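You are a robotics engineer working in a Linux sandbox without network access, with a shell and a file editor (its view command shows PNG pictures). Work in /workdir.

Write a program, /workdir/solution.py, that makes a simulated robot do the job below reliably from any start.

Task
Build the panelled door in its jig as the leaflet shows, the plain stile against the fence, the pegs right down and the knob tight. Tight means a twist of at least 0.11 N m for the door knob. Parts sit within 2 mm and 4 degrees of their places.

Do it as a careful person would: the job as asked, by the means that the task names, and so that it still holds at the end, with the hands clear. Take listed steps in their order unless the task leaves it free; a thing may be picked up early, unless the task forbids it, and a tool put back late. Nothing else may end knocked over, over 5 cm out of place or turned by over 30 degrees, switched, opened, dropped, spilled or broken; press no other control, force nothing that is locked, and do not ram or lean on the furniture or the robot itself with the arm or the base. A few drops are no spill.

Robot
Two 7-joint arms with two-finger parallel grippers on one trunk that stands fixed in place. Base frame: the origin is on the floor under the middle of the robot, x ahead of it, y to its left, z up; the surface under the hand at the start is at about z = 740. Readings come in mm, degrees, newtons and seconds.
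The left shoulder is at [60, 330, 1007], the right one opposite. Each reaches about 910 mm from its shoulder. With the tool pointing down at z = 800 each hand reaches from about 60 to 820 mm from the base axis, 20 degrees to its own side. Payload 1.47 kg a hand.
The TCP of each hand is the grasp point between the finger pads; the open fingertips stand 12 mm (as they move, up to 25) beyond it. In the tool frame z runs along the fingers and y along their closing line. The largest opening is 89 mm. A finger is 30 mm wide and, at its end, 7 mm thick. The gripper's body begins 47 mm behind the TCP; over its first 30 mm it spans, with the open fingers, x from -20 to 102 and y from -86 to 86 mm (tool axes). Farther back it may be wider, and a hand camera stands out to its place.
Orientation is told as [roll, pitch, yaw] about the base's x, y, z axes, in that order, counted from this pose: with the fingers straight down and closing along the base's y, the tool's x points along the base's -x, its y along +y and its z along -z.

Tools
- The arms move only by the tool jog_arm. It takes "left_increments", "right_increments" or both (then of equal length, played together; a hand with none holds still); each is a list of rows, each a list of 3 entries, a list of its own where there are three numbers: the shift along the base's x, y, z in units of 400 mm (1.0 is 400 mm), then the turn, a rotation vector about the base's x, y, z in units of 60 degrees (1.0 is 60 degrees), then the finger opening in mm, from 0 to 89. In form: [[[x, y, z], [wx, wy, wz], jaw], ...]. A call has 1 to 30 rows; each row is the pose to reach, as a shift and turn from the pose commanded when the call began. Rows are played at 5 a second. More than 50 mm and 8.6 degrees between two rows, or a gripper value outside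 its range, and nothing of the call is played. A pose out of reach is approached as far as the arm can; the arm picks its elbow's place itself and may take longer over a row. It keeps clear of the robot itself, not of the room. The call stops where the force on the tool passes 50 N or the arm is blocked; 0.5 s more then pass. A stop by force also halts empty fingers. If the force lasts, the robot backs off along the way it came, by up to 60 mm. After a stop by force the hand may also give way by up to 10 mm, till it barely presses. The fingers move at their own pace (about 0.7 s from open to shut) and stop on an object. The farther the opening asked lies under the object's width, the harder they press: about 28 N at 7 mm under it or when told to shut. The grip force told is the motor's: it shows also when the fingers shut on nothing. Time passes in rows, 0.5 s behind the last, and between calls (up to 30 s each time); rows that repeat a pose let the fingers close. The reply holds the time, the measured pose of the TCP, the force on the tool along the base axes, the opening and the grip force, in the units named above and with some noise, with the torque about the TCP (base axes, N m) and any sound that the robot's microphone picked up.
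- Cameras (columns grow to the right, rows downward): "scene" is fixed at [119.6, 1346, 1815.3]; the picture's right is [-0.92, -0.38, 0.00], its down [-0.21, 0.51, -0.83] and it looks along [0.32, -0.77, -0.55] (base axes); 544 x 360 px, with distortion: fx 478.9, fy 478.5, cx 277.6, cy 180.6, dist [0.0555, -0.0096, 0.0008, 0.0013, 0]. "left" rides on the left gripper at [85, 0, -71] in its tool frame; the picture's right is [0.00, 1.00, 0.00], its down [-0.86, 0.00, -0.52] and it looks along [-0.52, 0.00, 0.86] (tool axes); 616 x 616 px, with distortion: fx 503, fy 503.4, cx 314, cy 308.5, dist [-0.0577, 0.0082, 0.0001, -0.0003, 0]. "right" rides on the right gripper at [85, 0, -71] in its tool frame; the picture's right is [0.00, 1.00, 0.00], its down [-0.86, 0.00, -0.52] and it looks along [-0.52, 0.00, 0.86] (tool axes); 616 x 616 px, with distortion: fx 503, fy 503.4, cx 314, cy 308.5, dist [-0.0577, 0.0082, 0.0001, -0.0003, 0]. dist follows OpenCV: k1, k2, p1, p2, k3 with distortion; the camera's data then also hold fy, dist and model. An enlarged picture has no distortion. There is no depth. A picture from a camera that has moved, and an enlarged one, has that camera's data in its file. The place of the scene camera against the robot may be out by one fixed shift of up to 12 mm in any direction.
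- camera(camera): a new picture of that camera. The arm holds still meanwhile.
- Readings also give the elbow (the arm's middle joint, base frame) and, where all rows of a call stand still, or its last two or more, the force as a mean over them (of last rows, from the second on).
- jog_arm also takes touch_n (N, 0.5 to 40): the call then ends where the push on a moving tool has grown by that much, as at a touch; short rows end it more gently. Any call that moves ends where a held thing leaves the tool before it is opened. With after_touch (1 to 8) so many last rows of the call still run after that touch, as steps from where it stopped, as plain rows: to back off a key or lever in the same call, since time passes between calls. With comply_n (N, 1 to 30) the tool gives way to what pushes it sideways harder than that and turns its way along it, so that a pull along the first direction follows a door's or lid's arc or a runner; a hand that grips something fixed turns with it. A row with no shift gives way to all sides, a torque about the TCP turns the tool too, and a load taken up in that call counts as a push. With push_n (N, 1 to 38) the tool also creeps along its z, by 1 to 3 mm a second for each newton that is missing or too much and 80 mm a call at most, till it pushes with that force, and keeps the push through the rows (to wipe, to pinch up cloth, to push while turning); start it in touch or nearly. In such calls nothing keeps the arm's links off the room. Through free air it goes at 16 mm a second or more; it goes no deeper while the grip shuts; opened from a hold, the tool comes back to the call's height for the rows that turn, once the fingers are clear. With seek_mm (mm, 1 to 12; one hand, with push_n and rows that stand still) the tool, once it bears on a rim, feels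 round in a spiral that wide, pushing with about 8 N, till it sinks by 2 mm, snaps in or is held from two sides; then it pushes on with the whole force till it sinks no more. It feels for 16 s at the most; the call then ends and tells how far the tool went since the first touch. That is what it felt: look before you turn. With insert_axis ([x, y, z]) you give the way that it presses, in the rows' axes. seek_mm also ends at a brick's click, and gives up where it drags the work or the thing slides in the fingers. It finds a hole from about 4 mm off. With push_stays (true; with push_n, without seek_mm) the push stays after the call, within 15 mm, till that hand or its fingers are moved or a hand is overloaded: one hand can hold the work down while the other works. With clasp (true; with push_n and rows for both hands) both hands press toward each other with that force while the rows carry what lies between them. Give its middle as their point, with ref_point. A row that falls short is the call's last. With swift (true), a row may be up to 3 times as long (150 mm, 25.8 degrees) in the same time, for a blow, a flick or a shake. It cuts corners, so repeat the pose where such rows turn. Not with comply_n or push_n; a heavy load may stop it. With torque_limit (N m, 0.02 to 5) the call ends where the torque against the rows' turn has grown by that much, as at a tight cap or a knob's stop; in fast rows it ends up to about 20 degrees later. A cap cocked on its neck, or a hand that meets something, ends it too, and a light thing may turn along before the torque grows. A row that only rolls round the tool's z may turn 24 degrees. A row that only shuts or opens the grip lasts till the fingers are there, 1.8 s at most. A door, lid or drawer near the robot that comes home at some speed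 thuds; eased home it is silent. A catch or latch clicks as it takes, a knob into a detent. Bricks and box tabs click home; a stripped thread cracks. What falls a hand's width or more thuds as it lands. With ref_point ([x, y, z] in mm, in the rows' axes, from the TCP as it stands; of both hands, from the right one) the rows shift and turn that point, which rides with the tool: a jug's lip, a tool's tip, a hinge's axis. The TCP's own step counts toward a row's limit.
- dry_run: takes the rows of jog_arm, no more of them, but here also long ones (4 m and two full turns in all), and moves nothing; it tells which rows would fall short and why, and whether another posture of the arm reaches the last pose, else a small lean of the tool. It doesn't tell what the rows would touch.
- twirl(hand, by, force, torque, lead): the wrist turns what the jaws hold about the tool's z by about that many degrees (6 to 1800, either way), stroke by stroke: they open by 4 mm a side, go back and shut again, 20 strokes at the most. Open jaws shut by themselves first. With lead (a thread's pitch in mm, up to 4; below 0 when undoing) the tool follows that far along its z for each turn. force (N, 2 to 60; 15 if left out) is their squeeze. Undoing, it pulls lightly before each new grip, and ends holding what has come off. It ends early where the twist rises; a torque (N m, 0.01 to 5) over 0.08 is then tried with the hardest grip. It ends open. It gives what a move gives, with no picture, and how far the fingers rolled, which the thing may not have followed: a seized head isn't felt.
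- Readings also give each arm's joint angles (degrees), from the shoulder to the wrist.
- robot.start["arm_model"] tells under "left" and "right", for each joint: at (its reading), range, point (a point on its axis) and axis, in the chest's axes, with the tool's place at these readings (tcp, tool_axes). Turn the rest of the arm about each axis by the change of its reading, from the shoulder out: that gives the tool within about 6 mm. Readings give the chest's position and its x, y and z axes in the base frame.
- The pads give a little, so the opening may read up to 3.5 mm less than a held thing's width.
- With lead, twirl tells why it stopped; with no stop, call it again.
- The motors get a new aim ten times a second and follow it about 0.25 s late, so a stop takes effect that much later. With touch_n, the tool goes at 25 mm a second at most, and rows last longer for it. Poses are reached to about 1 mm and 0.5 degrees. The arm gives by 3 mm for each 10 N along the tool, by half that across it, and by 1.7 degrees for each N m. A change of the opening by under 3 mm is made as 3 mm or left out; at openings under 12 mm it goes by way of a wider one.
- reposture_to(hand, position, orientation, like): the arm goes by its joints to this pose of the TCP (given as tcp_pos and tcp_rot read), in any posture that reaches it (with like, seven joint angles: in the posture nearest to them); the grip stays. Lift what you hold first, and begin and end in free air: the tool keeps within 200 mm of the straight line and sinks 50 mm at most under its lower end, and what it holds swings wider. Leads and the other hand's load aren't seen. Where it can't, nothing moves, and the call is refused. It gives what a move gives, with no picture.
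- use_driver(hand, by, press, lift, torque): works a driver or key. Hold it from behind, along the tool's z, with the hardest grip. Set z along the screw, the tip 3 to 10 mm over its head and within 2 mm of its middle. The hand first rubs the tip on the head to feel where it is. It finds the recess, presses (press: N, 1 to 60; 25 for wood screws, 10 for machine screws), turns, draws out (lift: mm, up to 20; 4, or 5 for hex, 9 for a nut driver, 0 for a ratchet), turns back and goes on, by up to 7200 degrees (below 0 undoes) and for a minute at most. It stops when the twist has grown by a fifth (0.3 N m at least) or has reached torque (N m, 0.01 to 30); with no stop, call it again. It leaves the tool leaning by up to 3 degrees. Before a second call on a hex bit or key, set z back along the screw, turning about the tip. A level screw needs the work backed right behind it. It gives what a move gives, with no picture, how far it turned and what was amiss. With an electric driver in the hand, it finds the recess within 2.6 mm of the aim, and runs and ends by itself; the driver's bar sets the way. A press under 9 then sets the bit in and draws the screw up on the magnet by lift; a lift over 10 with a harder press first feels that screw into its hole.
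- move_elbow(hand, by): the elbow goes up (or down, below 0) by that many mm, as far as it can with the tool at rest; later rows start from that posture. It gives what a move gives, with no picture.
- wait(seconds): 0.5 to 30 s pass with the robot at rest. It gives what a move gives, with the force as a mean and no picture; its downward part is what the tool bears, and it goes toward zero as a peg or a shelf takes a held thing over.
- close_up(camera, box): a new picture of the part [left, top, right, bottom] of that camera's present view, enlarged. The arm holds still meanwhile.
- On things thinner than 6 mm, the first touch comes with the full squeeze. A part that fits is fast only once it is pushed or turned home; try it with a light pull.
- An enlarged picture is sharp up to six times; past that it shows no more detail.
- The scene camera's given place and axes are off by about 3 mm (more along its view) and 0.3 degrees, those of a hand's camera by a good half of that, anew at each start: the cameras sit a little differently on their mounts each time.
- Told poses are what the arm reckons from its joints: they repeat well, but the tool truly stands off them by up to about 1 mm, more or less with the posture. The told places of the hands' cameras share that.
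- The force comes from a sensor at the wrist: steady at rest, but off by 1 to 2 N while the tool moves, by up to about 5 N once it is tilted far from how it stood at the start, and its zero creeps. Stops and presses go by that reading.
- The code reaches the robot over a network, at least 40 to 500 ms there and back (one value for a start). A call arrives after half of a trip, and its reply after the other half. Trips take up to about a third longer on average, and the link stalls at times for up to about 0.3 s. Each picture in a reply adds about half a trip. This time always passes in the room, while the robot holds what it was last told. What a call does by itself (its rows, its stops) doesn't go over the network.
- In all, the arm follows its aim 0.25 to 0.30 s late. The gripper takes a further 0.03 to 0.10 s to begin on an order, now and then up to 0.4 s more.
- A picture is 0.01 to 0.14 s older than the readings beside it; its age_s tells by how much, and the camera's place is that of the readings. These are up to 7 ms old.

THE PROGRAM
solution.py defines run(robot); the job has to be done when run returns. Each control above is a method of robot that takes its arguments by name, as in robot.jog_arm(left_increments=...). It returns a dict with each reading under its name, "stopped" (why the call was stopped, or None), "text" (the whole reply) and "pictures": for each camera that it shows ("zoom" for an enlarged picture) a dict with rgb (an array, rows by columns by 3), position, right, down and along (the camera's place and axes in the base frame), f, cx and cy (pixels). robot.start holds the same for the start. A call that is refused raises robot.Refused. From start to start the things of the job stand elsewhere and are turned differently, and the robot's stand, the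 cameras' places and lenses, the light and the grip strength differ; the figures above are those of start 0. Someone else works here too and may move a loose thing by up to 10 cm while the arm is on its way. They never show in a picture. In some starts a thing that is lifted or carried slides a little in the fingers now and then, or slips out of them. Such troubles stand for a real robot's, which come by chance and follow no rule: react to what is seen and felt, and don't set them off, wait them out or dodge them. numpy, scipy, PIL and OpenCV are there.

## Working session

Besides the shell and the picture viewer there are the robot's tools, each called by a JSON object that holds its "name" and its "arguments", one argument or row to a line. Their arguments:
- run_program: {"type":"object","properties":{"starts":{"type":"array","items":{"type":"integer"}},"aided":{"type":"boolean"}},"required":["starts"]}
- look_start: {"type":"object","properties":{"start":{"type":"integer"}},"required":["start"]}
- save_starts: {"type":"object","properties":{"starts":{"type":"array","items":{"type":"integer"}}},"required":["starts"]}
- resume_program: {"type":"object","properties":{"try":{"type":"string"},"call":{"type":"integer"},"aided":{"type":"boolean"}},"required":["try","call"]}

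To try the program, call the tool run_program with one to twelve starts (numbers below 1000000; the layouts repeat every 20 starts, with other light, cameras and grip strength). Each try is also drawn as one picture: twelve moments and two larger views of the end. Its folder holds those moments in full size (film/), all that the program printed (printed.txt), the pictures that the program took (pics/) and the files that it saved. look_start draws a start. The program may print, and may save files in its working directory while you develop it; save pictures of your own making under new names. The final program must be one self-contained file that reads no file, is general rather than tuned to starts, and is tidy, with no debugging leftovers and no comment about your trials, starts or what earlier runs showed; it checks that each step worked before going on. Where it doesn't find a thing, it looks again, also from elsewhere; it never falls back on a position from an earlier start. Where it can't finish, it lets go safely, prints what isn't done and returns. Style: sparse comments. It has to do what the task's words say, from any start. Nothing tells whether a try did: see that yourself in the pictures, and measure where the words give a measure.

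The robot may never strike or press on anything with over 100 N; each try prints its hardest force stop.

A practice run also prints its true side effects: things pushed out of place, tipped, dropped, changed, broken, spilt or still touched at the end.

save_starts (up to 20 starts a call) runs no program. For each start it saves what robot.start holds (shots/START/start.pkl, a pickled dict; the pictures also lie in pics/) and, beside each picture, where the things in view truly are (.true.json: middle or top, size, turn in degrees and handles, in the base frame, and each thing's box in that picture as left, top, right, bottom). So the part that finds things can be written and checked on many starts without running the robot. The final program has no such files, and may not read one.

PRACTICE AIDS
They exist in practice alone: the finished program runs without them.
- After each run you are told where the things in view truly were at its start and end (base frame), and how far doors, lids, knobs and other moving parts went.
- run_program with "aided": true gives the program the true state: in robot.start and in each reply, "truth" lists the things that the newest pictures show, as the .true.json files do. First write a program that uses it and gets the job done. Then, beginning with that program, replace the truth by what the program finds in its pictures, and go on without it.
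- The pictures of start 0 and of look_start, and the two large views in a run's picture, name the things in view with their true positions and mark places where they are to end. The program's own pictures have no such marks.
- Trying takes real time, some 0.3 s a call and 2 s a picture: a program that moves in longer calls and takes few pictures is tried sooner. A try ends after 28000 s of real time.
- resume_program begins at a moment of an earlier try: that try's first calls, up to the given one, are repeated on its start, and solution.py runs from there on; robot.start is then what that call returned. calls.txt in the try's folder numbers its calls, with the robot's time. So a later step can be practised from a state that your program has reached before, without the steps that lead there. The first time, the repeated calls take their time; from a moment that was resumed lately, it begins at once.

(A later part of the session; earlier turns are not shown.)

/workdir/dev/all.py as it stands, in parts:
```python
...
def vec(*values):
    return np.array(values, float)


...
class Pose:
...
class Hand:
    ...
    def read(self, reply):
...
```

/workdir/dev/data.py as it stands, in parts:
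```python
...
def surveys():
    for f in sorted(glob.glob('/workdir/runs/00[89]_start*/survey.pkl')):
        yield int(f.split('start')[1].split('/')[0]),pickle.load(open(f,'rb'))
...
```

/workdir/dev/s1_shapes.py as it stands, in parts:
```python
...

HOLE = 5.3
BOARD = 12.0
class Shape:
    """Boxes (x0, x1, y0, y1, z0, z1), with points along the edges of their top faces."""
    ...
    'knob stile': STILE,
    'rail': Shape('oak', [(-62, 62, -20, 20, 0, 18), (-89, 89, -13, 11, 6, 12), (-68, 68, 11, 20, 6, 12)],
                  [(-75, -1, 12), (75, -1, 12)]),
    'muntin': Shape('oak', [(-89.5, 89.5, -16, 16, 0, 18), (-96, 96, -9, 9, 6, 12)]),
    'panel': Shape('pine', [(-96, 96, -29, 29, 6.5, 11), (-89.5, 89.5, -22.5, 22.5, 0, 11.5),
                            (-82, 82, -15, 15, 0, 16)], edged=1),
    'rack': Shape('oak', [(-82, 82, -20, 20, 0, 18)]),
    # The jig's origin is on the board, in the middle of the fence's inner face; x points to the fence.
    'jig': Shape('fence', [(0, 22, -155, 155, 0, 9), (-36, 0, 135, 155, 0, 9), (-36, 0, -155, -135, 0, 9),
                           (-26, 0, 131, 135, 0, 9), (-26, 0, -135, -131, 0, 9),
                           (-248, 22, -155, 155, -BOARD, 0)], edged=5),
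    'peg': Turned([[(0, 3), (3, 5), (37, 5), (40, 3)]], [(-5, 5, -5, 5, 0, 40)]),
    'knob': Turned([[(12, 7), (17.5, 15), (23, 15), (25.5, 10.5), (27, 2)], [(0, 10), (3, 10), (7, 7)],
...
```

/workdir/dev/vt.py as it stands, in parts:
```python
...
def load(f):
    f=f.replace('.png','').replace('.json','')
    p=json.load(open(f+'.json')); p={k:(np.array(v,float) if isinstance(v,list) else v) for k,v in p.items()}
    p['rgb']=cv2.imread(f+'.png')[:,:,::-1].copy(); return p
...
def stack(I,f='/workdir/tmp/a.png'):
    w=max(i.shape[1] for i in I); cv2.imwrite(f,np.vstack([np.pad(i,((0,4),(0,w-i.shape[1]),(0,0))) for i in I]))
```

```bash
cd /workdir; cat dev/s2_vision.py dev/s3_arm.py; cat dev/data.py dev/build.sh dev/py dev/mont.py
```

```text
# ---------------------------------------------------------------- pictures and edge fitting

class View:
    """One picture of a hand's camera. mount corrects the told place of the camera."""

    def __init__(self, picture, hand_pose, gap, mount=None):
        self.image = np.asarray(picture['rgb'], np.float32)
        self.size = vec(*self.image.shape[1::-1])
        self.focal = vec(picture['f'], picture.get('fy', picture['f']))
        self.centre = vec(picture['cx'], picture['cy'])
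        self.dist = np.array(picture['dist'], float) if 'dist' in picture else np.zeros(5)
        self.hand, self.gap = hand_pose, gap
        self.told = hand_pose * CAMERA
        self.correct(mount or Pose())

    def correct(self, mount):
        self.camera = self.told * mount
        self.eye = self.camera.p
        self.fingers = np.zeros(self.image.shape[:2], np.uint8)
        for box in finger_boxes(self.gap):
            hull = cv2.convexHull(self.project(self.hand(corners(box))).round().astype(np.int32))
            cv2.fillConvexPoly(self.fingers, hull, 1)
        self.fingers = cv2.dilate(self.fingers, np.ones((13, 13), np.uint8))

    def project(self, points):
        q = self.camera.local(points)
        xy = np.clip(q[..., :2] / np.maximum(q[..., 2:], 1.0), -1.6, 1.6)
        x, y = xy[..., 0], xy[..., 1]
        k1, k2, p1, p2, k3 = self.dist
        r2 = x * x + y * y
        gain = 1 + r2 * (k1 + r2 * (k2 + r2 * k3))
        bent = np.stack([x * gain + 2 * p1 * x * y + p2 * (r2 + 2 * x * x),
                         y * gain + p1 * (r2 + 2 * y * y) + 2 * p2 * x * y], -1)
        return bent * self.focal + self.centre

    def on_plane(self, pixels, z):
        plain = ((np.asarray(pixels, float) - self.centre) / self.focal).reshape(-1, 1, 2)
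        xy = cv2.undistortPoints(plain, np.eye(3), self.dist).reshape(-1, 2)
        rays = np.c_[xy, np.ones(len(xy))] @ self.camera.R.T
        return self.eye + rays * ((z - self.eye[2]) / np.minimum(rays[:, 2], -1e-3))[:, None]

    def shows(self, pixels, border=4):
        inside = ((pixels > border) & (pixels < self.size - 1 - border)).all(-1)
        u, v = np.moveaxis(np.clip(pixels, 0, self.size - 1).astype(int), -1, 0)
        return inside & (self.fingers[v, u] == 0)

    def sample(self, pixels, image=None):
        image = self.image if image is None else image
        grid = np.atleast_3d(pixels).astype(np.float32) if pixels.ndim == 3 else pixels[:, None].astype(np.float32)
        values = cv2.remap(image, grid[..., 0], grid[..., 1], cv2.INTER_LINEAR, borderMode=cv2.BORDER_REPLICATE)
        return values if pixels.ndim == 3 else values[:, 0]

    def scale(self, point):
        """Pixels to the millimetre at that point."""
        return self.focal[0] / max(self.camera.local(point)[2], 20.0)

    def find_edges(self, pixels, normals, span, inner=None):
        """Along each normal, the offset to the clearest step away from the inner colour, and its height."""
        steps = np.arange(-np.ceil(span) - 3, np.ceil(span) + 3.1, 0.5)
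        along = normals[:, ::-1] * (1, -1)
        lines = pixels[:, None] + steps[None, :, None] * normals[:, None]
        profile = sum(self.sample(lines + t * along[:, None]) for t in (-1.5, -0.5, 0.5, 1.5)) / 4
        if inner is None:
            inner = np.median(profile[:, :5].mean(1), 0)
        slope = gaussian_filter1d(profile, 1.6, axis=1, order=1, mode='nearest') * 2
        beyond = profile[:, np.minimum(np.arange(len(steps)) + 5, len(steps) - 1)]
        before = profile[:, np.maximum(np.arange(len(steps)) - 5, 0)]
        away = unit(beyond - inner)
        # Light changes the inner colour's brightness but hardly its hue.
        unlike = np.linalg.norm(unit(before) - unit(inner), axis=-1)
        response = np.maximum((slope * away).sum(-1), 0) / (1 + (unlike / 0.2) ** 2)
        best = (response * np.exp(-0.4 * (steps / span) ** 2) * (np.abs(steps) <= span)).argmax(1)
        rows = np.arange(len(pixels))
        signal = (slope * unit(beyond - before)[rows, best][:, None]).sum(-1)
        for _ in range(2):
            best = np.clip(best, 2, len(steps) - 3)
            best = best + np.stack([signal[rows, best + k] for k in (-1, 0, 1)]).argmax(0) - 1
        a, b, c = (signal[rows, best + k] for k in (-1, 0, 1))
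        offset = steps[best] + 0.5 * np.clip((a - c) / np.minimum(2 * (a - 2 * b + c), -1e-6), -1, 1)
        contrast = np.where((b >= a) & (b >= c), response[rows, best], 0)
        return offset, contrast / (np.linalg.norm(before[rows, best], axis=-1) + 60)


def outline(view, thing, pose, others, fine):
    """The thing's visible edge points in the room, with their pixels and outward normals."""
    shape = thing.shape
    if isinstance(shape, Turned):
        hulls = []
        for piece in shape.pieces:
            ring = pose(piece)
            ring = ring[cv2.convexHull(view.project(ring).astype(np.float32), returnPoints=False)[:, 0]]
            hulls.append((ring, view.project(ring)))
        points, normals = [], []
        for ring, flat_ring in hulls:
            sides = np.roll(flat_ring, -1, 0) - flat_ring
            run = np.r_[0, np.cumsum(np.linalg.norm(sides, axis=1))]
            spots = np.linspace(0, run[-1], 48, endpoint=False) + 1e-3
            i = np.searchsorted(run, spots) - 1
            f = ((spots - run[i]) / (run[i + 1] - run[i]))[:, None]
            for point, normal in zip(ring[i] * (1 - f) + np.roll(ring, -1, 0)[i] * f, unit(sides[i])[:, ::-1] * (1, -1)):
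                probe = tuple(view.project(point) + 2 * normal)
                if all(cv2.pointPolygonTest(h.astype(np.float32), probe, False) < 0 for _, h in hulls):
                    points.append(point)
                    normals.append(normal)
        points, normals = np.array(points), np.array(normals)
        pixels = view.project(points)
        keep = ~hidden(view.eye, points, others)
    else:
        points, out = pose(shape.points), shape.normals @ pose.R.T
        pixels = view.project(points)
        along = unit(view.project(points + 0.5 * np.cross(pose.R[:, 2], out)) - pixels)
        normals = along[:, ::-1] * (1, -1)
        normals *= np.sign(((view.project(points + 0.5 * out) - pixels) * normals).sum(1))[:, None]
        flank = ((view.project(points - shape.drops[:, None] * pose.R[:, 2]) - pixels) * normals).sum(1)
        flank /= view.scale(pose.p)
        # A narrow strip of side face beyond an edge would be taken for the edge.
        keep = (flank < 0.25) | (fine & (flank > 3.0))
        probes = points - 0.6 * out + 0.4 * pose.R[:, 2]
        keep &= ~hidden(view.eye, probes, others + [Thing(thing.kind, pose)])
    keep &= view.shows(pixels) & view.shows(pixels + 4 * normals)
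    return points[keep], pixels[keep], normals[keep]


def solve(rows, offsets, weights, prior, drift, width):
    """Robust least squares for a step, with a prior that pulls the drift back to zero."""
    step = np.zeros(rows.shape[1])
    for softness in (3, 2, 1.4, 1, 1):
        w = weights / (1 + ((offsets - rows @ step) / (softness * width)) ** 2) ** 2
        normal = (rows * w[:, None]).T @ rows + np.diag(prior ** -2.0)
        step = np.linalg.solve(normal, rows.T @ (w * offsets) - drift / prior ** 2)
    return step


def sensitivity(view, points, normals, pivot):
    """How far each edge pixel moves along its normal for a shift (mm) or a turn (degrees) about pivot."""
    base = view.project(points)
    shift = np.stack([((view.project(points + 0.1 * e) - base) * normals).sum(1) * 10 for e in np.eye(3)], 1)
    return np.c_[shift, np.radians(np.cross(points - pivot, shift))]


LEVEL = vec(30, 30, 0.05, 0.005, 0.005, 20)
FREE = vec(30, 30, 6, 4, 4, 20)


def refine(thing, views, others=(), prior=LEVEL, spans=(5, 3, 1.6, 1.0, 1.0), frame=np.eye(3)):
    """Fits the thing's pose to the edges in the views. Sets its fit: the share of its edges that were found."""
    others = [t for t in others if t is not thing]
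    drift = np.zeros(6)
    thing.fit = thing.seen = 0.0
    for span in spans:
        pivot, rows, offsets, weights, widths = thing.middle, [], [], [], []
        for view in views:
            points, pixels, normals = outline(view, thing, thing.pose, others, span < 1.5)
            if len(points) < 6:
                continue
            scale = view.scale(pivot)
            inner = np.median(view.sample(pixels - (span * scale + 2) * normals * 0.7), 0)
            offset, contrast = view.find_edges(pixels, normals, max(span * scale, 1.5), inner)
            rows.append(sensitivity(view, points, normals, pivot) / scale)
            offsets.append(offset / scale)
            weights.append(np.clip((contrast - 0.015) / 0.05, 0, 1))
            widths.append(np.full(len(points), max(0.25, 0.4 / scale)))
        if not rows:
            return thing
        rows, offsets, weights, widths = map(np.concatenate, (rows, offsets, weights, widths))
        rows = np.c_[rows[:, :3] @ frame, rows[:, 3:] @ frame]
        step = solve(rows, offsets, weights * 0.2 / widths ** 2, prior, drift, widths + max(span - 1.2, 0) / 3)
        drift += step
        R = spin(frame @ step[3:])
        thing.pose = Pose(pivot + frame @ step[:3] + R @ (thing.pose.p - pivot), R @ thing.pose.R)
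    found = (weights > 0.15) & (np.abs(offsets - rows @ step) < 2.2 * widths)
    thing.fit, thing.seen = float(found.mean()), len(found) / len(views)
    return thing


# The open left-hand finger's outline as its camera sees it: ends of straight edges, in the hand's frame.
FINGER_EDGES = np.array([[(-14.76, 47.6, -10.81), (-14.76, 50.8, -10.81)], [(-9, 44.63, -10.88), (10, 44.63, -10.88)],
                         [(14.9, 44.63, -6), (14.9, 44.63, 14)], [(-15.76, 51.58, -7), (-15.76, 51.58, 2)]])


def finger_outline(view):
    f = np.linspace(0, 1, 12)[:, None]
    points, normals = [], []
    for side in (1, -1):
        centre = view.project(view.hand(vec(0, 48 * side, 5)))
        for a, b in FINGER_EDGES * (1, side, 1):
            line = view.hand(a * (1 - f) + b * f)
            pixels = view.project(line)
            normal = unit(pixels[-1] - pixels[0])[::-1] * (1, -1)
            points.append(line)
            normals.append(np.tile(normal * np.sign((pixels[5] - centre) @ normal), (len(f), 1)))
    return np.vstack(points), np.vstack(normals)


def find_mount(views):
    """How the camera truly sits against its told place, from where it sees its own open fingers."""
    drift, share = np.zeros(6), 0.0
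    for span in (16, 10, 5, 2.5, 2):
        rows, offsets, weights = [], [], []
        for view in views:
            points, normals = finger_outline(view)
            pixels = view.project(points)
            inner = np.median(view.sample(pixels - (span + 2) * normals), 0)
            offset, contrast = view.find_edges(pixels, normals, span, inner)
            row = -sensitivity(view, points, normals, view.eye)
            rows.append(np.c_[row[:, :3] @ view.told.R, row[:, 3:] @ view.told.R])
            offsets.append(offset)
            weights.append(np.clip((contrast - 0.02) / 0.08, 0, 1))
        rows, offsets, weights = map(np.concatenate, (rows, offsets, weights))
        step = solve(rows, offsets, weights * 0.3 / len(views), vec(1.2, 1.2, 1.2, 0.08, 0.08, 0.08), drift, span / 3)
        drift += step
        share = np.mean((np.abs(offsets - rows @ step) < 1) & (weights > 0.2))
        for view in views:
            view.correct(Pose(drift[:3], spin(drift[3:])))
    return Pose(drift[:3], spin(drift[3:])), share


# ---------------------------------------------------------------- arms

WRIST_RANGE = (225.0, 630.0)


class Hand:
    def __init__(self, robot, side):
        self.robot, self.side = robot, side
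        self.sign = 1 if side == 'left' else -1
        chest = Pose(robot.start['chest position'], np.array(robot.start['chest axes']).T)
        self.shoulder = chest(robot.start['arm_model'][side]['point'][0])
        self.read(robot.start)
        self.aim, self.jaw = self.pose, OPEN

    def read(self, reply):
        key = self.side + '_'
        self.pose = Pose(reply[key + 'tcp_pos'], turn(*reply[key + 'tcp_rot'][::-1]))
        self.force = np.array(reply[key + 'contact_force'])
        self.moment = np.array(reply[key + 'moment'])
        self.gap = reply[key + 'finger_gap']
        self.squeeze = reply[key + 'gripper_force']
        self.joints = reply[key + 'joint angles']
        self.reply = reply

    def stretch(self, pose):
        """The distance from shoulder to wrist, and the last joint's angle counted from its end."""
        axis = pose.R[:, 2]
        d = pose.p + 247 * axis - self.shoulder
        out = unit(d - (d @ axis) * axis)
        roll = np.degrees(np.arctan2(np.cross(out, pose.R[:, 0]) @ axis, out @ pose.R[:, 0]))
        return np.linalg.norm(d - 76 * out), (roll + 15 * self.sign) % 360

    def strain(self, *poses):
        """0 where the poses are easy to take one after the other, inf where they are not possible."""
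        worst, last = 0.0, None
        for pose in poses:
            reach, roll = self.stretch(pose)
            if not WRIST_RANGE[0] < reach < WRIST_RANGE[1] or not 25 < roll < 335:
                return np.inf
            if last is not None and abs(roll - last) > 180:
                return np.inf
            last = roll
            worst = max(worst, max(reach - 590, 290 - reach, 0) / 40 + max(abs(roll - 180) - 115, 0) / 40)
        return worst

    def play(self, rows, **options):
        """Plays (pose, jaw) rows; returns why they were stopped, or None."""
        for i in range(0, len(rows), 20):
            part = rows[i:i + 20]
            steps = [[((pose.p - self.aim.p) / 400).tolist(), (rotvec(pose.R @ self.aim.R.T) / 60).tolist(),
                      float(np.clip(jaw, 0, OPEN))] for pose, jaw in part]
            self.read(self.robot.jog_arm(**{self.side + '_increments': steps}, **options))
            self.aim, self.jaw = part[-1]
            stopped = self.reply['stopped']
            miss = self.pose.p - self.aim.p
            slew = rotvec(self.pose.R @ self.aim.R.T)
            loaded = np.linalg.norm(self.force) > 3
            if not stopped and (np.linalg.norm(miss) > 3 + 0.4 * np.linalg.norm(self.force)
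                                or np.linalg.norm(slew) > 2.5):
                stopped = 'fell short'
            if stopped:
                self.aim = self.pose
                return stopped
            if not loaded:
                # The commanded pose is not told; keep its estimate near what is measured.
                self.aim = Pose(self.aim.p + 0.35 * miss, spin(0.35 * slew) @ self.aim.R)
        return None

    def between(self, start, goal, step, long_way=False):
        """Poses from start to goal; with long_way the yaw keeps off the last joint's end."""
        swing = wrap(goal.yaw - start.yaw)
        if long_way:
            now = 180 + self.sign * self.joints[6] if start is self.aim else self.stretch(start)[1]
            bearing = [np.degrees(np.arctan2(*(q.p - self.shoulder)[1::-1])) for q in (start, goal)]
            guess = self.stretch(goal)[1] - now + wrap(bearing[1] - bearing[0])
            swing = guess + wrap(swing - guess)
        lean = turn(-start.yaw) @ start.R
        change = rotvec(turn(-goal.yaw) @ goal.R @ lean.T)
        angle = np.hypot(swing, np.linalg.norm(change))
        count = int(max(np.linalg.norm(goal.p - start.p) / step, angle / min(7.5, 1.5 + step / 4))) + 1
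        return [Pose(start.p + f * (goal.p - start.p), turn(start.yaw + f * swing) @ spin(f * change) @ lean)
                for f in np.arange(1, count + 1) / count]

    def line(self, goal, step=40.0, jaw=None, hold=0, **options):
        jaw = self.jaw if jaw is None else jaw
        poses = self.between(self.aim, goal, step) + [goal] * hold
        return self.play([(pose, jaw) for pose in poses], **options)

    def route(self, stations, step):
        poses, last = [], self.aim
        for station in stations:
            poses += self.between(last, station, step, long_way=True)
            last = station
        return poses

    def reposture(self, goal):
        bearing = np.degrees(np.arctan2(*(goal.p - self.shoulder)[1::-1]))
        like = [-self.sign * bearing + 20, 10, -15, 110, 0, 75, self.sign * (self.stretch(goal)[1] - 180)]
        angles = Rotation.from_matrix(goal.R).as_euler('xyz', degrees=True)
        try:
            self.read(self.robot.reposture_to(hand=self.side, position=goal.p.tolist(),
                                              orientation=angles.tolist(), like=[float(a) for a in like]))
        except self.robot.Refused:
            return False
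        self.aim = self.pose
        return np.linalg.norm(self.pose.p - goal.p) < 5


def eye_pose(target, yaw, slant, distance):
    """The hand pose whose camera looks at target, slant degrees off the vertical."""
    R = turn(yaw, LENS_TILT - slant)
    along = turn(yaw, -slant) @ -UP
    return Pose(target - distance * along - R @ LENS, R)


import sys,glob,pickle,json; sys.path.insert(0,'/workdir/dev')
from all import *
np.set_printoptions(suppress=True,precision=2,linewidth=200)
def surveys():
    for f in sorted(glob.glob('/workdir/runs/00[89]_start*/survey.pkl')):
        yield int(f.split('start')[1].split('/')[0]),pickle.load(open(f,'rb'))
def truth_things(truths):
    seen={}
    for tr in truths:
        for t in tr or []: seen[(t['name'],tuple(t['centre']))]=t
    out=[]
    for t in seen.values():
        n=t['name'].replace('door ','').replace('walnut ','')
        if n=='leaflet': continue
        yaw=t['yaw']+(-90 if n=='rail' else 0); c=t['centre']
        th=Thing(n,flat(c[0],c[1],t['foot_top_z'][0],yaw))
        if n=='peg' and t['tilt']>45: R=turn(yaw,90); th.pose=Pose(vec(*c)-R@vec(0,0,20),R)
        out.append(th)
    return out
def draw(view,things,k=1,others=()):
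    im=cv2.resize(view.image.astype(np.uint8),None,fx=k,fy=k,interpolation=cv2.INTER_CUBIC)[:,:,::-1].copy()
    for t in things:
        _,px,_=outline(view,t,t.pose,[o for o in others if o is not t],True)
        for u,v in (px+0.5)*k-0.5: cv2.circle(im,(int(round(u*8)),int(round(v*8))),8,(255,0,255),-1,cv2.LINE_AA,3)
        u,v=view.project(t.middle)*k
        if len(px): cv2.putText(im,'%s %.2f'%(t.kind,t.fit),(int(u)-30,int(v)),0,0.4,(255,255,0),1)
    return im
def mkview(x,m=None): return View(x['pic'],Pose(x['p'],x['R']),x['gap'],m)
def picview(p,gap=88.8,m=None):
    ax=np.column_stack([p['right'],p['down'],p['along']]); c=Pose(p['position'],Rotation.from_matrix(ax).as_matrix())
    return View(p,c*CAMERA.inv(),gap,m)
def calviews(sv):
    out={}
    for h in ('left','right'):
        X=[x for x in sv if x['side']==h]; V=[mkview(x) for x in X]; find_mount(V)
        for x,v in zip(X,V): out[h,x['tag']]=v
    return out
#!/bin/bash
cd /workdir; cat dev/s[0-9]*.py > dev/all.py; cat dev/all.py "$@" > solution.py
#!/bin/bash
cd /workdir; PYTHONPATH=/workdir/dev:$PYTHONPATH OMP_NUM_THREADS=1 OPENBLAS_NUM_THREADS=1 python3 "$@"
import sys,cv2,numpy as np,glob,os
# mont.py cols size files...
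cols=int(sys.argv[1]); sz=int(sys.argv[2]); fs=sys.argv[3:]
I=[]
for f in fs:
    im=cv2.imread(f); h,w=im.shape[:2]; k=sz/max(h,w)
    im=cv2.resize(im,(int(w*k),int(h*k)),interpolation=cv2.INTER_AREA if k<1 else cv2.INTER_CUBIC)
    if os.environ.get('FLIP'): im=im[::-1,::-1].copy()
    im=np.pad(im,((0,sz-im.shape[0]),(0,sz-im.shape[1]),(0,0)))
    cv2.putText(im,os.path.basename(f)[:-4],(3,14),0,0.45,(0,255,255),1); I.append(im)
while len(I)%cols: I.append(np.zeros_like(I[0]))
cv2.imwrite('/workdir/tmp/a.png',np.vstack([np.hstack(I[i:i+cols]) for i in range(0,len(I),cols)]))
```

View /workdir/start0/pics/000_scene.png

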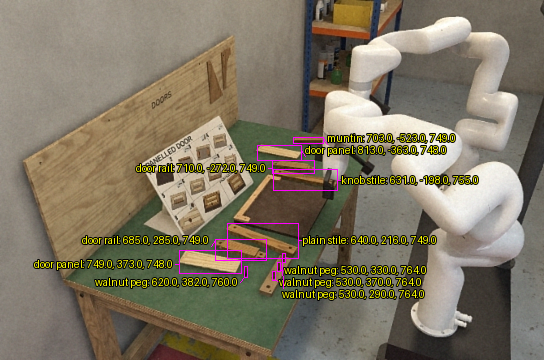

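```bash
cd /workdir; ls runs/008_start0 runs/008_start0/pics runs/009_start21/pics; cat > tmp/t.py <<'E'
from data import *
n,sv=next(surveys())
for x in sv: print(x['tag'],x['side'],x['p'],Pose(x['p'],x['R']))
for t in sv[0]['truth']+sv[-1]['truth']: print(t)
E
dev/py tmp/t.py; python3 dev/mont.py 4 480 runs/008_start0/pics/*.png
```

```text
runs/008_start0:
calls.txt
film
film.png
pics
printed.txt
solution.py
survey.pkl

runs/008_start0/pics:
000_left.json
000_left.png
000_right.json
000_right.png
000_scene.json
000_scene.png
004_left.json
004_left.png
008_right.json
008_right.png
011_left.json
011_left.png
013_left.json
013_left.png
016_left.json
016_left.png
020_right.json
020_right.png
022_right.json
022_right.png
025_right.json
025_right.png

runs/009_start21/pics:
000_left.json
000_left.png
000_right.json
000_right.png
000_scene.json
000_scene.png
004_left.json
004_left.png
008_right.json
008_right.png
010_left.json
010_left.png
013_left.json
013_left.png
015_left.json
015_left.png
019_right.json
019_right.png
022_right.json
022_right.png
024_right.json
024_right.png
outer left [ 554.5  479.9 1175.9] (554.5, 479.9, 1175.9 | yaw 179.9, tilt 31.3)
outer right [ 554.1 -480.  1175.7] (554.1, -480.0, 1175.7 | yaw -179.8, tilt 31.4)
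inner left [ 553.3  169.7 1175.6] (553.3, 169.7, 1175.6 | yaw 179.9, tilt 31.0)
mid left [478.5 342.5 978.1] (478.5, 342.5, 978.1 | yaw 120.0, tilt 23.0)
jig left [ 523.8   19.6 1025.5] (523.8, 19.6, 1025.5 | yaw -180.0, tilt 31.4)
inner right [ 553.7 -169.8 1175.8] (553.7, -169.8, 1175.8 | yaw 179.8, tilt 31.1)
mid right [ 478.4 -342.7  978.4] (478.4, -342.7, 978.4 | yaw -120.0, tilt 23.3)
jig right [ 523.6  -19.7 1025.8] (523.6, -19.7, 1025.8 | yaw 179.9, tilt 31.1)
{'name': 'plain stile', 'centre': [640.0, 216.0, 749.0], 'size': [260.0, 36.0, 18.0], 'yaw': -7.0, 'tilt': 0, 'foot_top_z': [740.0, 758.0]}
{'name': 'knob stile', 'centre': [631.0, -198.0, 755.0], 'size': [260.0, 36.0, 30.0], 'yaw': 2.0, 'tilt': 0, 'foot_top_z': [740.0, 770.0]}
{'name': 'muntin', 'centre': [703.0, -523.0, 749.0], 'size': [192.0, 32.0, 18.0], 'yaw': -157.0, 'tilt': 0, 'foot_top_z': [740.0, 758.0]}
{'name': 'door rail', 'centre': [685.0, 285.0, 749.0], 'size': [40.0, 178.0, 18.0], 'yaw': 90.0, 'tilt': 0, 'foot_top_z': [740.0, 758.0]}
{'name': 'door panel', 'centre': [749.0, 373.0, 748.0], 'size': [192.0, 58.0, 16.0], 'yaw': 8.0, 'tilt': 0, 'foot_top_z': [740.0, 756.0]}
{'name': 'door rail', 'centre': [710.0, -272.0, 749.0], 'size': [40.0, 178.0, 18.0], 'yaw': -81.0, 'tilt': 0, 'foot_top_z': [740.0, 758.0]}
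{'name': 'door panel', 'centre': [813.0, -363.0, 748.0], 'size': [192.0, 58.0, 16.0], 'yaw': -179.0, 'tilt': 0, 'foot_top_z': [740.0, 756.0]}
{'name': 'walnut peg', 'centre': [620.0, 382.0, 760.0], 'size': [10.0, 10.0, 40.0], 'yaw': 33.0, 'tilt': 0, 'foot_top_z': [740.0, 780.0]}
{'name': 'walnut peg', 'centre': [530.0, 370.0, 764.0], 'size': [10.0, 10.0, 40.0], 'yaw': -90.0, 'tilt': 0, 'foot_top_z': [744.0, 784.0]}
{'name': 'walnut peg', 'centre': [530.0, 330.0, 764.0], 'size': [10.0, 10.0, 40.0], 'yaw': -90.0, 'tilt': 0, 'foot_top_z': [744.0, 784.0]}
{'name': 'walnut peg', 'centre': [530.0, 290.0, 764.0], 'size': [10.0, 10.0, 40.0], 'yaw': -90.0, 'tilt': 0, 'foot_top_z': [744.0, 784.0]}
{'name': 'door knob', 'centre': [493.0, -260.0, 754.0], 'size': [30.0, 30.0, 27.0], 'yaw': 19.0, 'tilt': 0, 'foot_top_z': [740.0, 767.0]}
{'name': 'plain stile', 'centre': [640.0, 216.0, 749.0], 'size': [260.0, 36.0, 18.0], 'yaw': -7.0, 'tilt': 0, 'foot_top_z': [740.0, 758.0]}
{'name': 'knob stile', 'centre': [631.0, -198.0, 755.0], 'size': [260.0, 36.0, 30.0], 'yaw': 2.0, 'tilt': 0, 'foot_top_z': [740.0, 770.0]}
{'name': 'muntin', 'centre': [703.0, -523.0, 749.0], 'size': [192.0, 32.0, 18.0], 'yaw': -157.0, 'tilt': 0, 'foot_top_z': [740.0, 758.0]}
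{'name': 'door rail', 'centre': [685.0, 285.0, 749.0], 'size': [40.0, 178.0, 18.0], 'yaw': 90.0, 'tilt': 0, 'foot_top_z': [740.0, 758.0]}
{'name': 'door panel', 'centre': [749.0, 373.0, 748.0], 'size': [192.0, 58.0, 16.0], 'yaw': 8.0, 'tilt': 0, 'foot_top_z': [740.0, 756.0]}
{'name': 'door rail', 'centre': [710.0, -272.0, 749.0], 'size': [40.0, 178.0, 18.0], 'yaw': -81.0, 'tilt': 0, 'foot_top_z': [740.0, 758.0]}
{'name': 'door panel', 'centre': [813.0, -363.0, 748.0], 'size': [192.0, 58.0, 16.0], 'yaw': -179.0, 'tilt': 0, 'foot_top_z': [740.0, 756.0]}
{'name': 'walnut peg', 'centre': [620.0, 382.0, 760.0], 'size': [10.0, 10.0, 40.0], 'yaw': 33.0, 'tilt': 0, 'foot_top_z': [740.0, 780.0]}
{'name': 'walnut peg', 'centre': [530.0, 370.0, 764.0], 'size': [10.0, 10.0, 40.0], 'yaw': -90.0, 'tilt': 0, 'foot_top_z': [744.0, 784.0]}
{'name': 'walnut peg', 'centre': [530.0, 330.0, 764.0], 'size': [10.0, 10.0, 40.0], 'yaw': -90.0, 'tilt': 0, 'foot_top_z': [744.0, 784.0]}
{'name': 'walnut peg', 'centre': [530.0, 290.0, 764.0], 'size': [10.0, 10.0, 40.0], 'yaw': -90.0, 'tilt': 0, 'foot_top_z': [744.0, 784.0]}
{'name': 'door knob', 'centre': [493.0, -260.0, 754.0], 'size': [30.0, 30.0, 27.0], 'yaw': 19.0, 'tilt': 0, 'foot_top_z': [740.0, 767.0]}
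```

View /workdir/tmp/a.png

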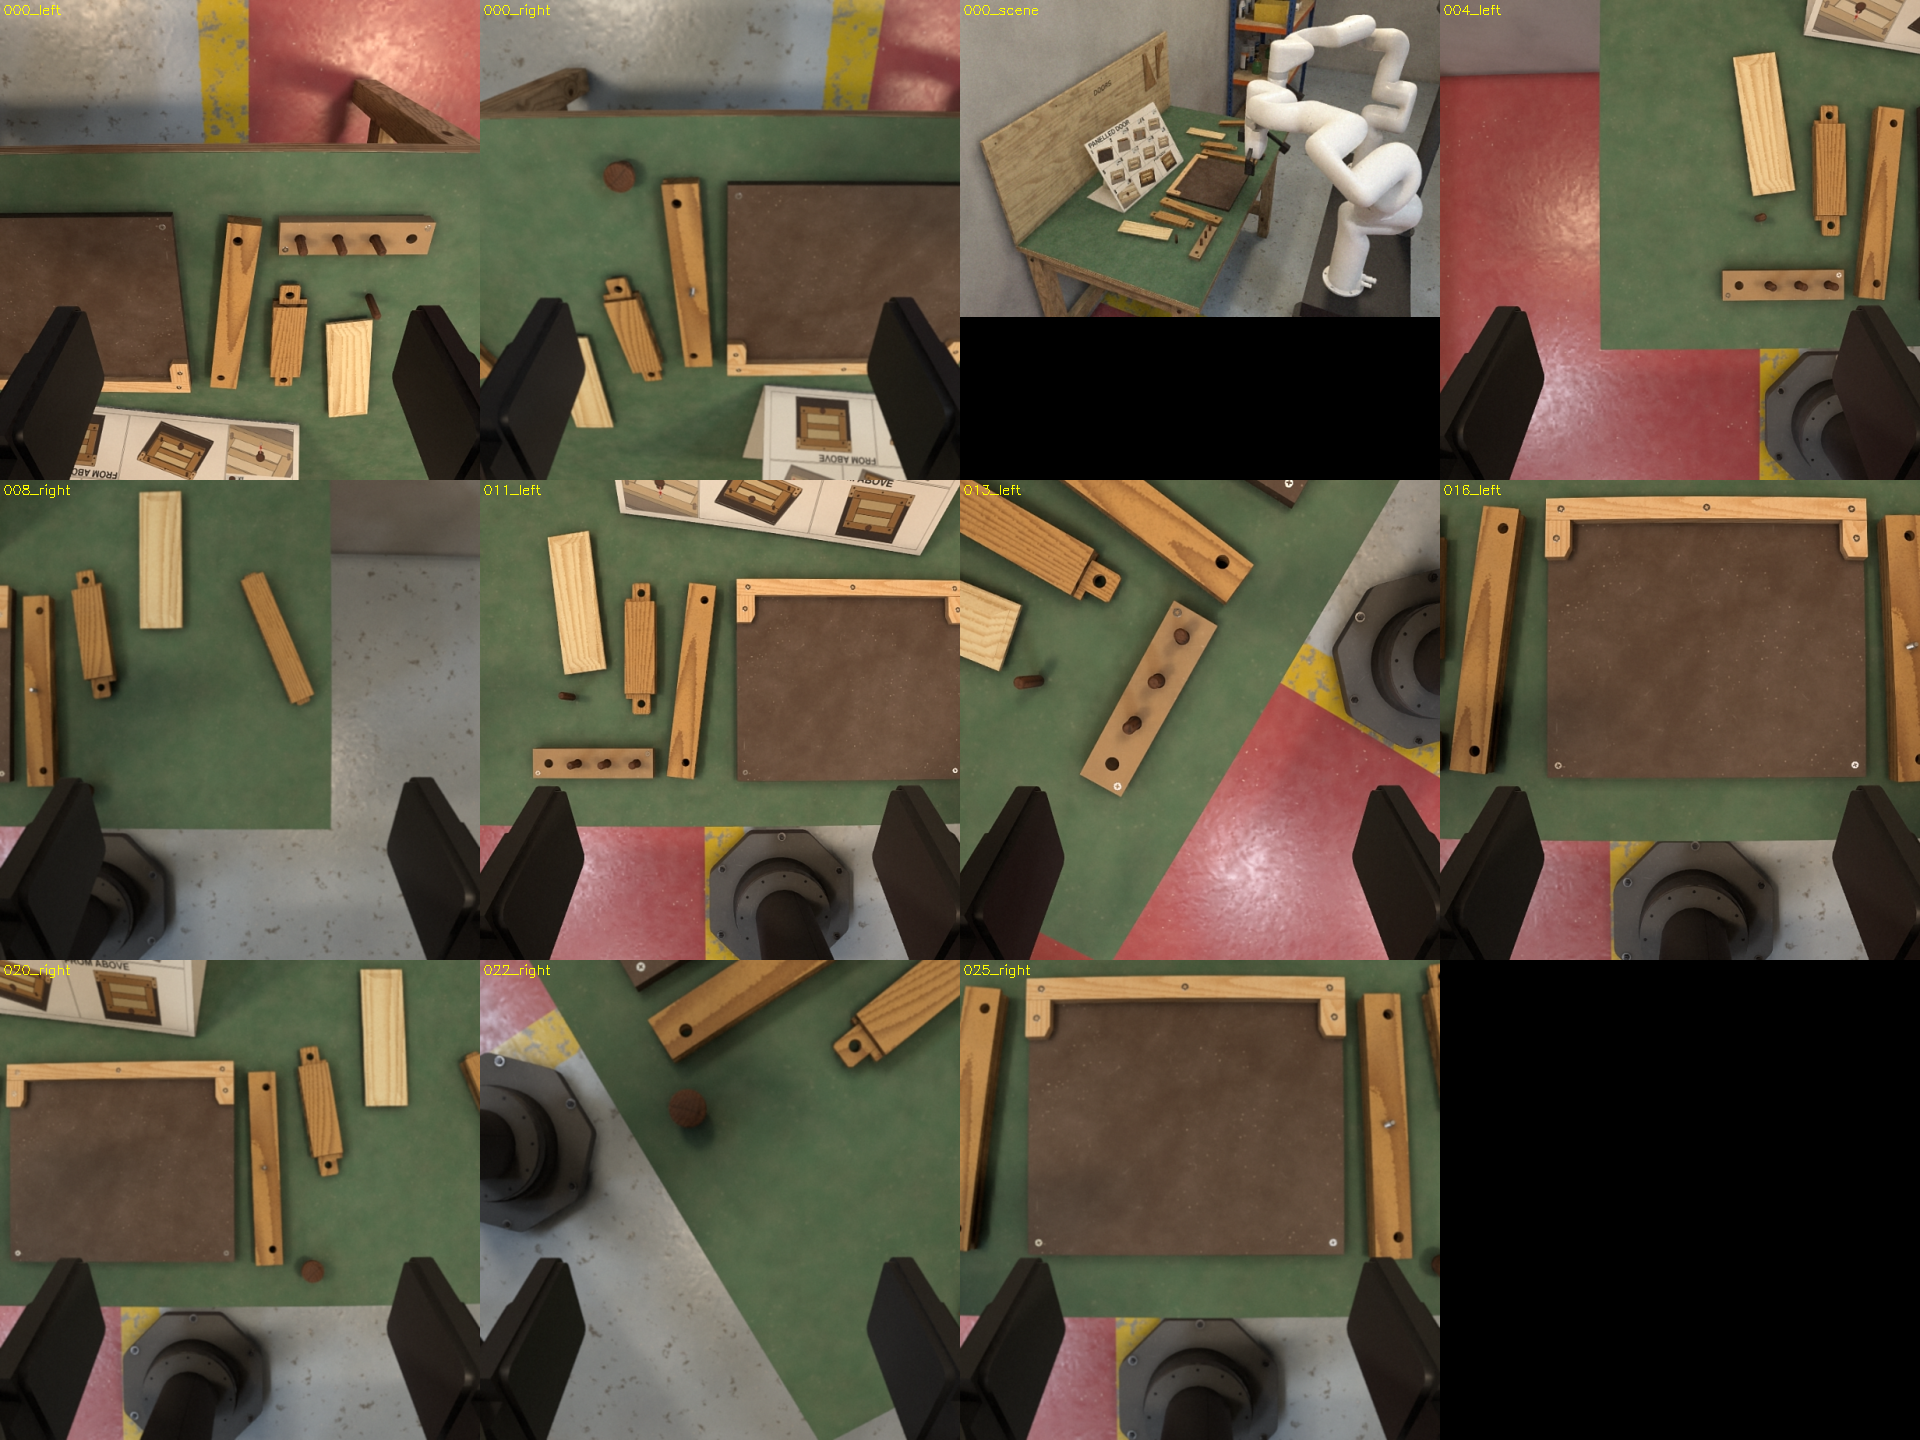

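```bash
cd /workdir; cat > tmp/t.py <<'E'
from data import *
def tint(im):
    L=np.log(cv2.GaussianBlur(im,(0,0),0.8)+8); return np.stack([L[...,0]-L[...,1],L[...,2]-L[...,1],L[...,1]],-1)
for n,sv in surveys():
    print(n,end=' ')
    for x in sv:
        T=tint(np.asarray(x['pic']['rgb'],np.float32)); g=(T[...,0]<-0.09)&(T[...,1]<-0.12)
        if x['tag']!='mid': print(x['side'][0],np.median(T[g],0),'%.2f'%g.mean(),end=' ')
    print()
import json
for n in range(20):
    tr={}
    for f in glob.glob('shots/%d/pics/*.true.json'%n):
        d=json.load(open(f)); d=d if isinstance(d,list) else d.get('things',d)
        for t in d: tr[t['name'],tuple(t['centre'])]=t
    print(n,[(k[0][:9],int(k[1][0]),int(k[1][1]),int(t['yaw'])) for k,t in tr.items() if 'leaf' in k[0] or 'jig' in k[0] or 'rack' in k[0]])
E
dev/py tmp/t.py 2>&1 | cut -c1-260
```

```text
0 l [-0.13 -0.32  4.73] 0.32 r [-0.15 -0.31  4.6 ] 0.38 l [-0.12 -0.33  4.74] 0.28 l [-0.12 -0.33  4.62] 0.17 r [-0.15 -0.32  4.66] 0.36 r [-0.15 -0.31  4.58] 0.22 
21 l [-0.2  -0.24  4.67] 0.39 r [-0.21 -0.24  4.78] 0.49 l [-0.2  -0.25  4.57] 0.55 l [-0.19 -0.25  4.68] 0.38 r [-0.21 -0.23  4.75] 0.28 r [-0.21 -0.24  4.69] 0.31 
22 l [-0.18 -0.28  4.75] 0.44 r [-0.17 -0.28  4.65] 0.33 l [-0.17 -0.29  4.77] 0.37 l [-0.17 -0.29  4.63] 0.30 r [-0.16 -0.29  4.61] 0.36 r [-0.16 -0.29  4.52] 0.29 
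23 l [-0.19 -0.26  4.75] 0.54 r [-0.18 -0.23  4.62] 0.44 l [-0.18 -0.27  4.73] 0.52 l [-0.18 -0.27  4.64] 0.32 r [-0.18 -0.23  4.6 ] 0.31 r [-0.18 -0.23  4.51] 0.26 
26 l [-0.18 -0.28  4.95] 0.51 r [-0.21 -0.24  4.59] 0.45 l [-0.17 -0.28  4.86] 0.47 l [-0.17 -0.28  4.91] 0.30 r [-0.2  -0.24  4.59] 0.38 r [-0.2  -0.24  4.53] 0.28 
27 l [-0.17 -0.26  4.78] 0.48 r [-0.21 -0.23  4.68] 0.45 l [-0.16 -0.26  4.75] 0.37 l [-0.16 -0.26  4.81] 0.33 r [-0.21 -0.24  4.69] 0.50 r [-0.21 -0.24  4.57] 0.36 
30 l [-0.26 -0.16  4.73] 0.32 r [-0.28 -0.17  4.58] 0.40 l [-0.26 -0.16  4.56] 0.36 l [-0.25 -0.15  4.49] 0.24 r [-0.28 -0.18  4.53] 0.34 r [-0.27 -0.17  4.3 ] 0.24 
31 l [-0.22 -0.25  4.72] 0.41 r [-0.19 -0.25  4.88] 0.38 l [-0.21 -0.26  4.68] 0.37 l [-0.2  -0.26  4.78] 0.33 r [-0.18 -0.26  5.  ] 0.44 r [-0.18 -0.26  4.93] 0.34 
32 l [-0.23 -0.23  4.71] 0.46 r [-0.19 -0.26  4.68] 0.38 l [-0.22 -0.23  4.72] 0.35 l [-0.22 -0.24  4.62] 0.39 r [-0.18 -0.26  4.73] 0.52 r [-0.18 -0.26  4.67] 0.41 
34 l [-0.24 -0.24  4.76] 0.50 r [-0.21 -0.23  4.68] 0.40 l [-0.23 -0.24  4.8 ] 0.36 l [-0.23 -0.25  4.72] 0.38 r [-0.21 -0.23  4.8 ] 0.56 r [-0.21 -0.23  4.8 ] 0.42 
36 l [-0.17 -0.25  4.68] 0.40 r [-0.16 -0.27  4.84] 0.50 l [-0.16 -0.25  4.69] 0.31 l [-0.16 -0.26  4.62] 0.26 r [-0.16 -0.27  4.89] 0.47 r [-0.16 -0.28  4.76] 0.28 
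37 l [-0.2  -0.23  4.93] 0.37 r [-0.14 -0.31  4.71] 0.36 l [-0.19 -0.24  4.93] 0.37 l [-0.18 -0.24  4.78] 0.25 r [-0.14 -0.31  4.56] 0.35 r [-0.13 -0.3   4.56] 0.22 
39 l [-0.2  -0.28  4.9 ] 0.48 r [-0.21 -0.26  4.77] 0.37 l [-0.2  -0.29  4.88] 0.41 l [-0.19 -0.29  4.87] 0.33 r [-0.21 -0.27  4.72] 0.40 r [-0.21 -0.27  4.71] 0.35 
0 []
1 [('leaflet', 776, -180, -95)]
2 []
3 [('leaflet', 734, -134, -83)]
4 [('leaflet', 820, -40, -98)]
5 [('leaflet', 818, 2, -82)]
6 [('leaflet', 802, -61, -97)]
7 []
8 [('leaflet', 775, 47, -90)]
9 []
10 []
11 []
12 []
13 []
14 []
15 []
16 [('leaflet', 774, 135, -84)]
17 []
18 [('leaflet', 895, 48, -92)]
19 [('leaflet', 867, -43, -87)]
```

```bash
cd /workdir; python3 - <<'E'
import re
s=open('dev/s1_shapes.py').read()
s=s.replace("HOLE = 5.3","HOLE = 5.25")
s=s.replace("""    'rail': Shape('oak', [(-62, 62, -20, 20, 0, 18), (-89, 89, -13, 11, 6, 12), (-68, 68, 11, 20, 6, 12)],
                  [(-75, -1, 12), (75, -1, 12)]),
    'muntin': Shape('oak', [(-89.5, 89.5, -16, 16, 0, 18), (-96, 96, -9, 9, 6, 12)]),""",
"""    'rail': Shape('oak', [(-61.8, 61.8, -20, 20, 0, 18), (-88.6, 88.6, -13, 11, 6, 12), (-68, 68, 11, 20, 6, 12)],
                  [(-75, -1, 12), (75, -1, 12)]),
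    'muntin': Shape('oak', [(-89.5, 89.5, -16, 16, 0, 18), (-95.7, 95.7, -9, 9, 6, 12)]),""")
s=s.replace("[(-82, 82, -20, 20, 0, 18)]),","[(-82, 82, -20, 20, 0, 16)]),")
s=s.replace("""    'jig': Shape('fence', [(0, 22, -155, 155, 0, 9), (-36, 0, 135, 155, 0, 9), (-36, 0, -155, -135, 0, 9),
                           (-26, 0, 131, 135, 0, 9), (-26, 0, -135, -131, 0, 9),
                           (-248, 22, -155, 155, -BOARD, 0)], edged=5),
""","""    'jig': Shape('pine', [(0, 22, -155, 155, 0, 9), (-26, 0, 131, 155, 0, 9), (-26, 0, -155, -131, 0, 9),
                          (-36, -26, 133, 155, 0, 9), (-36, -26, -155, -133, 0, 9),
                          (-248, 22, -155, 155, -BOARD, 0)], edged=3),
    # The leaflet leans back from its lower edge, in whose middle its origin lies.
    'leaflet': Shape('paper', [(h / 2, 195, -212, 212, h, h + 30) for h in range(0, 270, 30)], edged=1),
""")
open('dev/s1_shapes.py','w').write(s)
E
cat > dev/s2b_find.py <<'E'
# ---------------------------------------------------------------- finding things

# log(R/G), log(B/G) and log(G), counted from the bench top's.
TINTS = {'bench': (0, 0, 0), 'oak': (0.50, -0.25, 0.2), 'pine': (0.36, -0.05, 0.55), 'walnut': (0.57, -0.03, -0.5),
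         'board': (0.40, 0.10, -0.26), 'paper': (0.27, 0.15, 0.65)}
TINT_SPREAD = vec(0.08, 0.09, 0.35).astype(np.float32)


def tints(image):
    logs = np.log(cv2.GaussianBlur(image, (0, 0), 0.8) + 8)
    return logs - logs[..., 1:2] * vec(1, 0, 1).astype(np.float32)


def bench_tint(image):
    tint = tints(image)[::4, ::4].reshape(-1, 3)
    green = (tint[:, 0] < -0.04) & (tint[:, 2] < -0.06) & (tint[:, 0] + tint[:, 2] < -0.28)
    return np.median(tint[green], 0) if green.mean() > 0.05 else None
E
cat > tmp/t.py <<'E'
from data import *
def tint(im):
    L=np.log(cv2.GaussianBlur(im,(0,0),0.8)+8); return np.stack([L[...,0]-L[...,1],L[...,2]-L[...,1],L[...,1]],-1)
out=[]
for n,sv in list(surveys())[:13:3]:
    x=[x for x in sv if x['side']=='left' and x['tag']=='inner'][0]
    im=np.asarray(x['pic']['rgb'],np.float32); T=tint(im); g=(T[...,0]<-0.04)&(T[...,1]<-0.06)&(T[...,0]+T[...,1]<-0.28)
    T=T-np.median(T[g],0)
    f=lambda a,lo,hi: cv2.applyColorMap(np.clip((a-lo)/(hi-lo)*255,0,255).astype(np.uint8),cv2.COLORMAP_TURBO)
    out.append(np.vstack([im[:460,:,::-1].astype(np.uint8),f(T[:460,:,0],0,0.8),f(T[:460,:,1],-0.4,0.4),f(T[:460,:,2],-1,1)]))
cv2.imwrite('tmp/a.png',cv2.resize(np.hstack(out[:4]),None,fx=0.75,fy=0.75,interpolation=cv2.INTER_AREA))
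E
dev/py tmp/t.py
```

```text
(no output)
```

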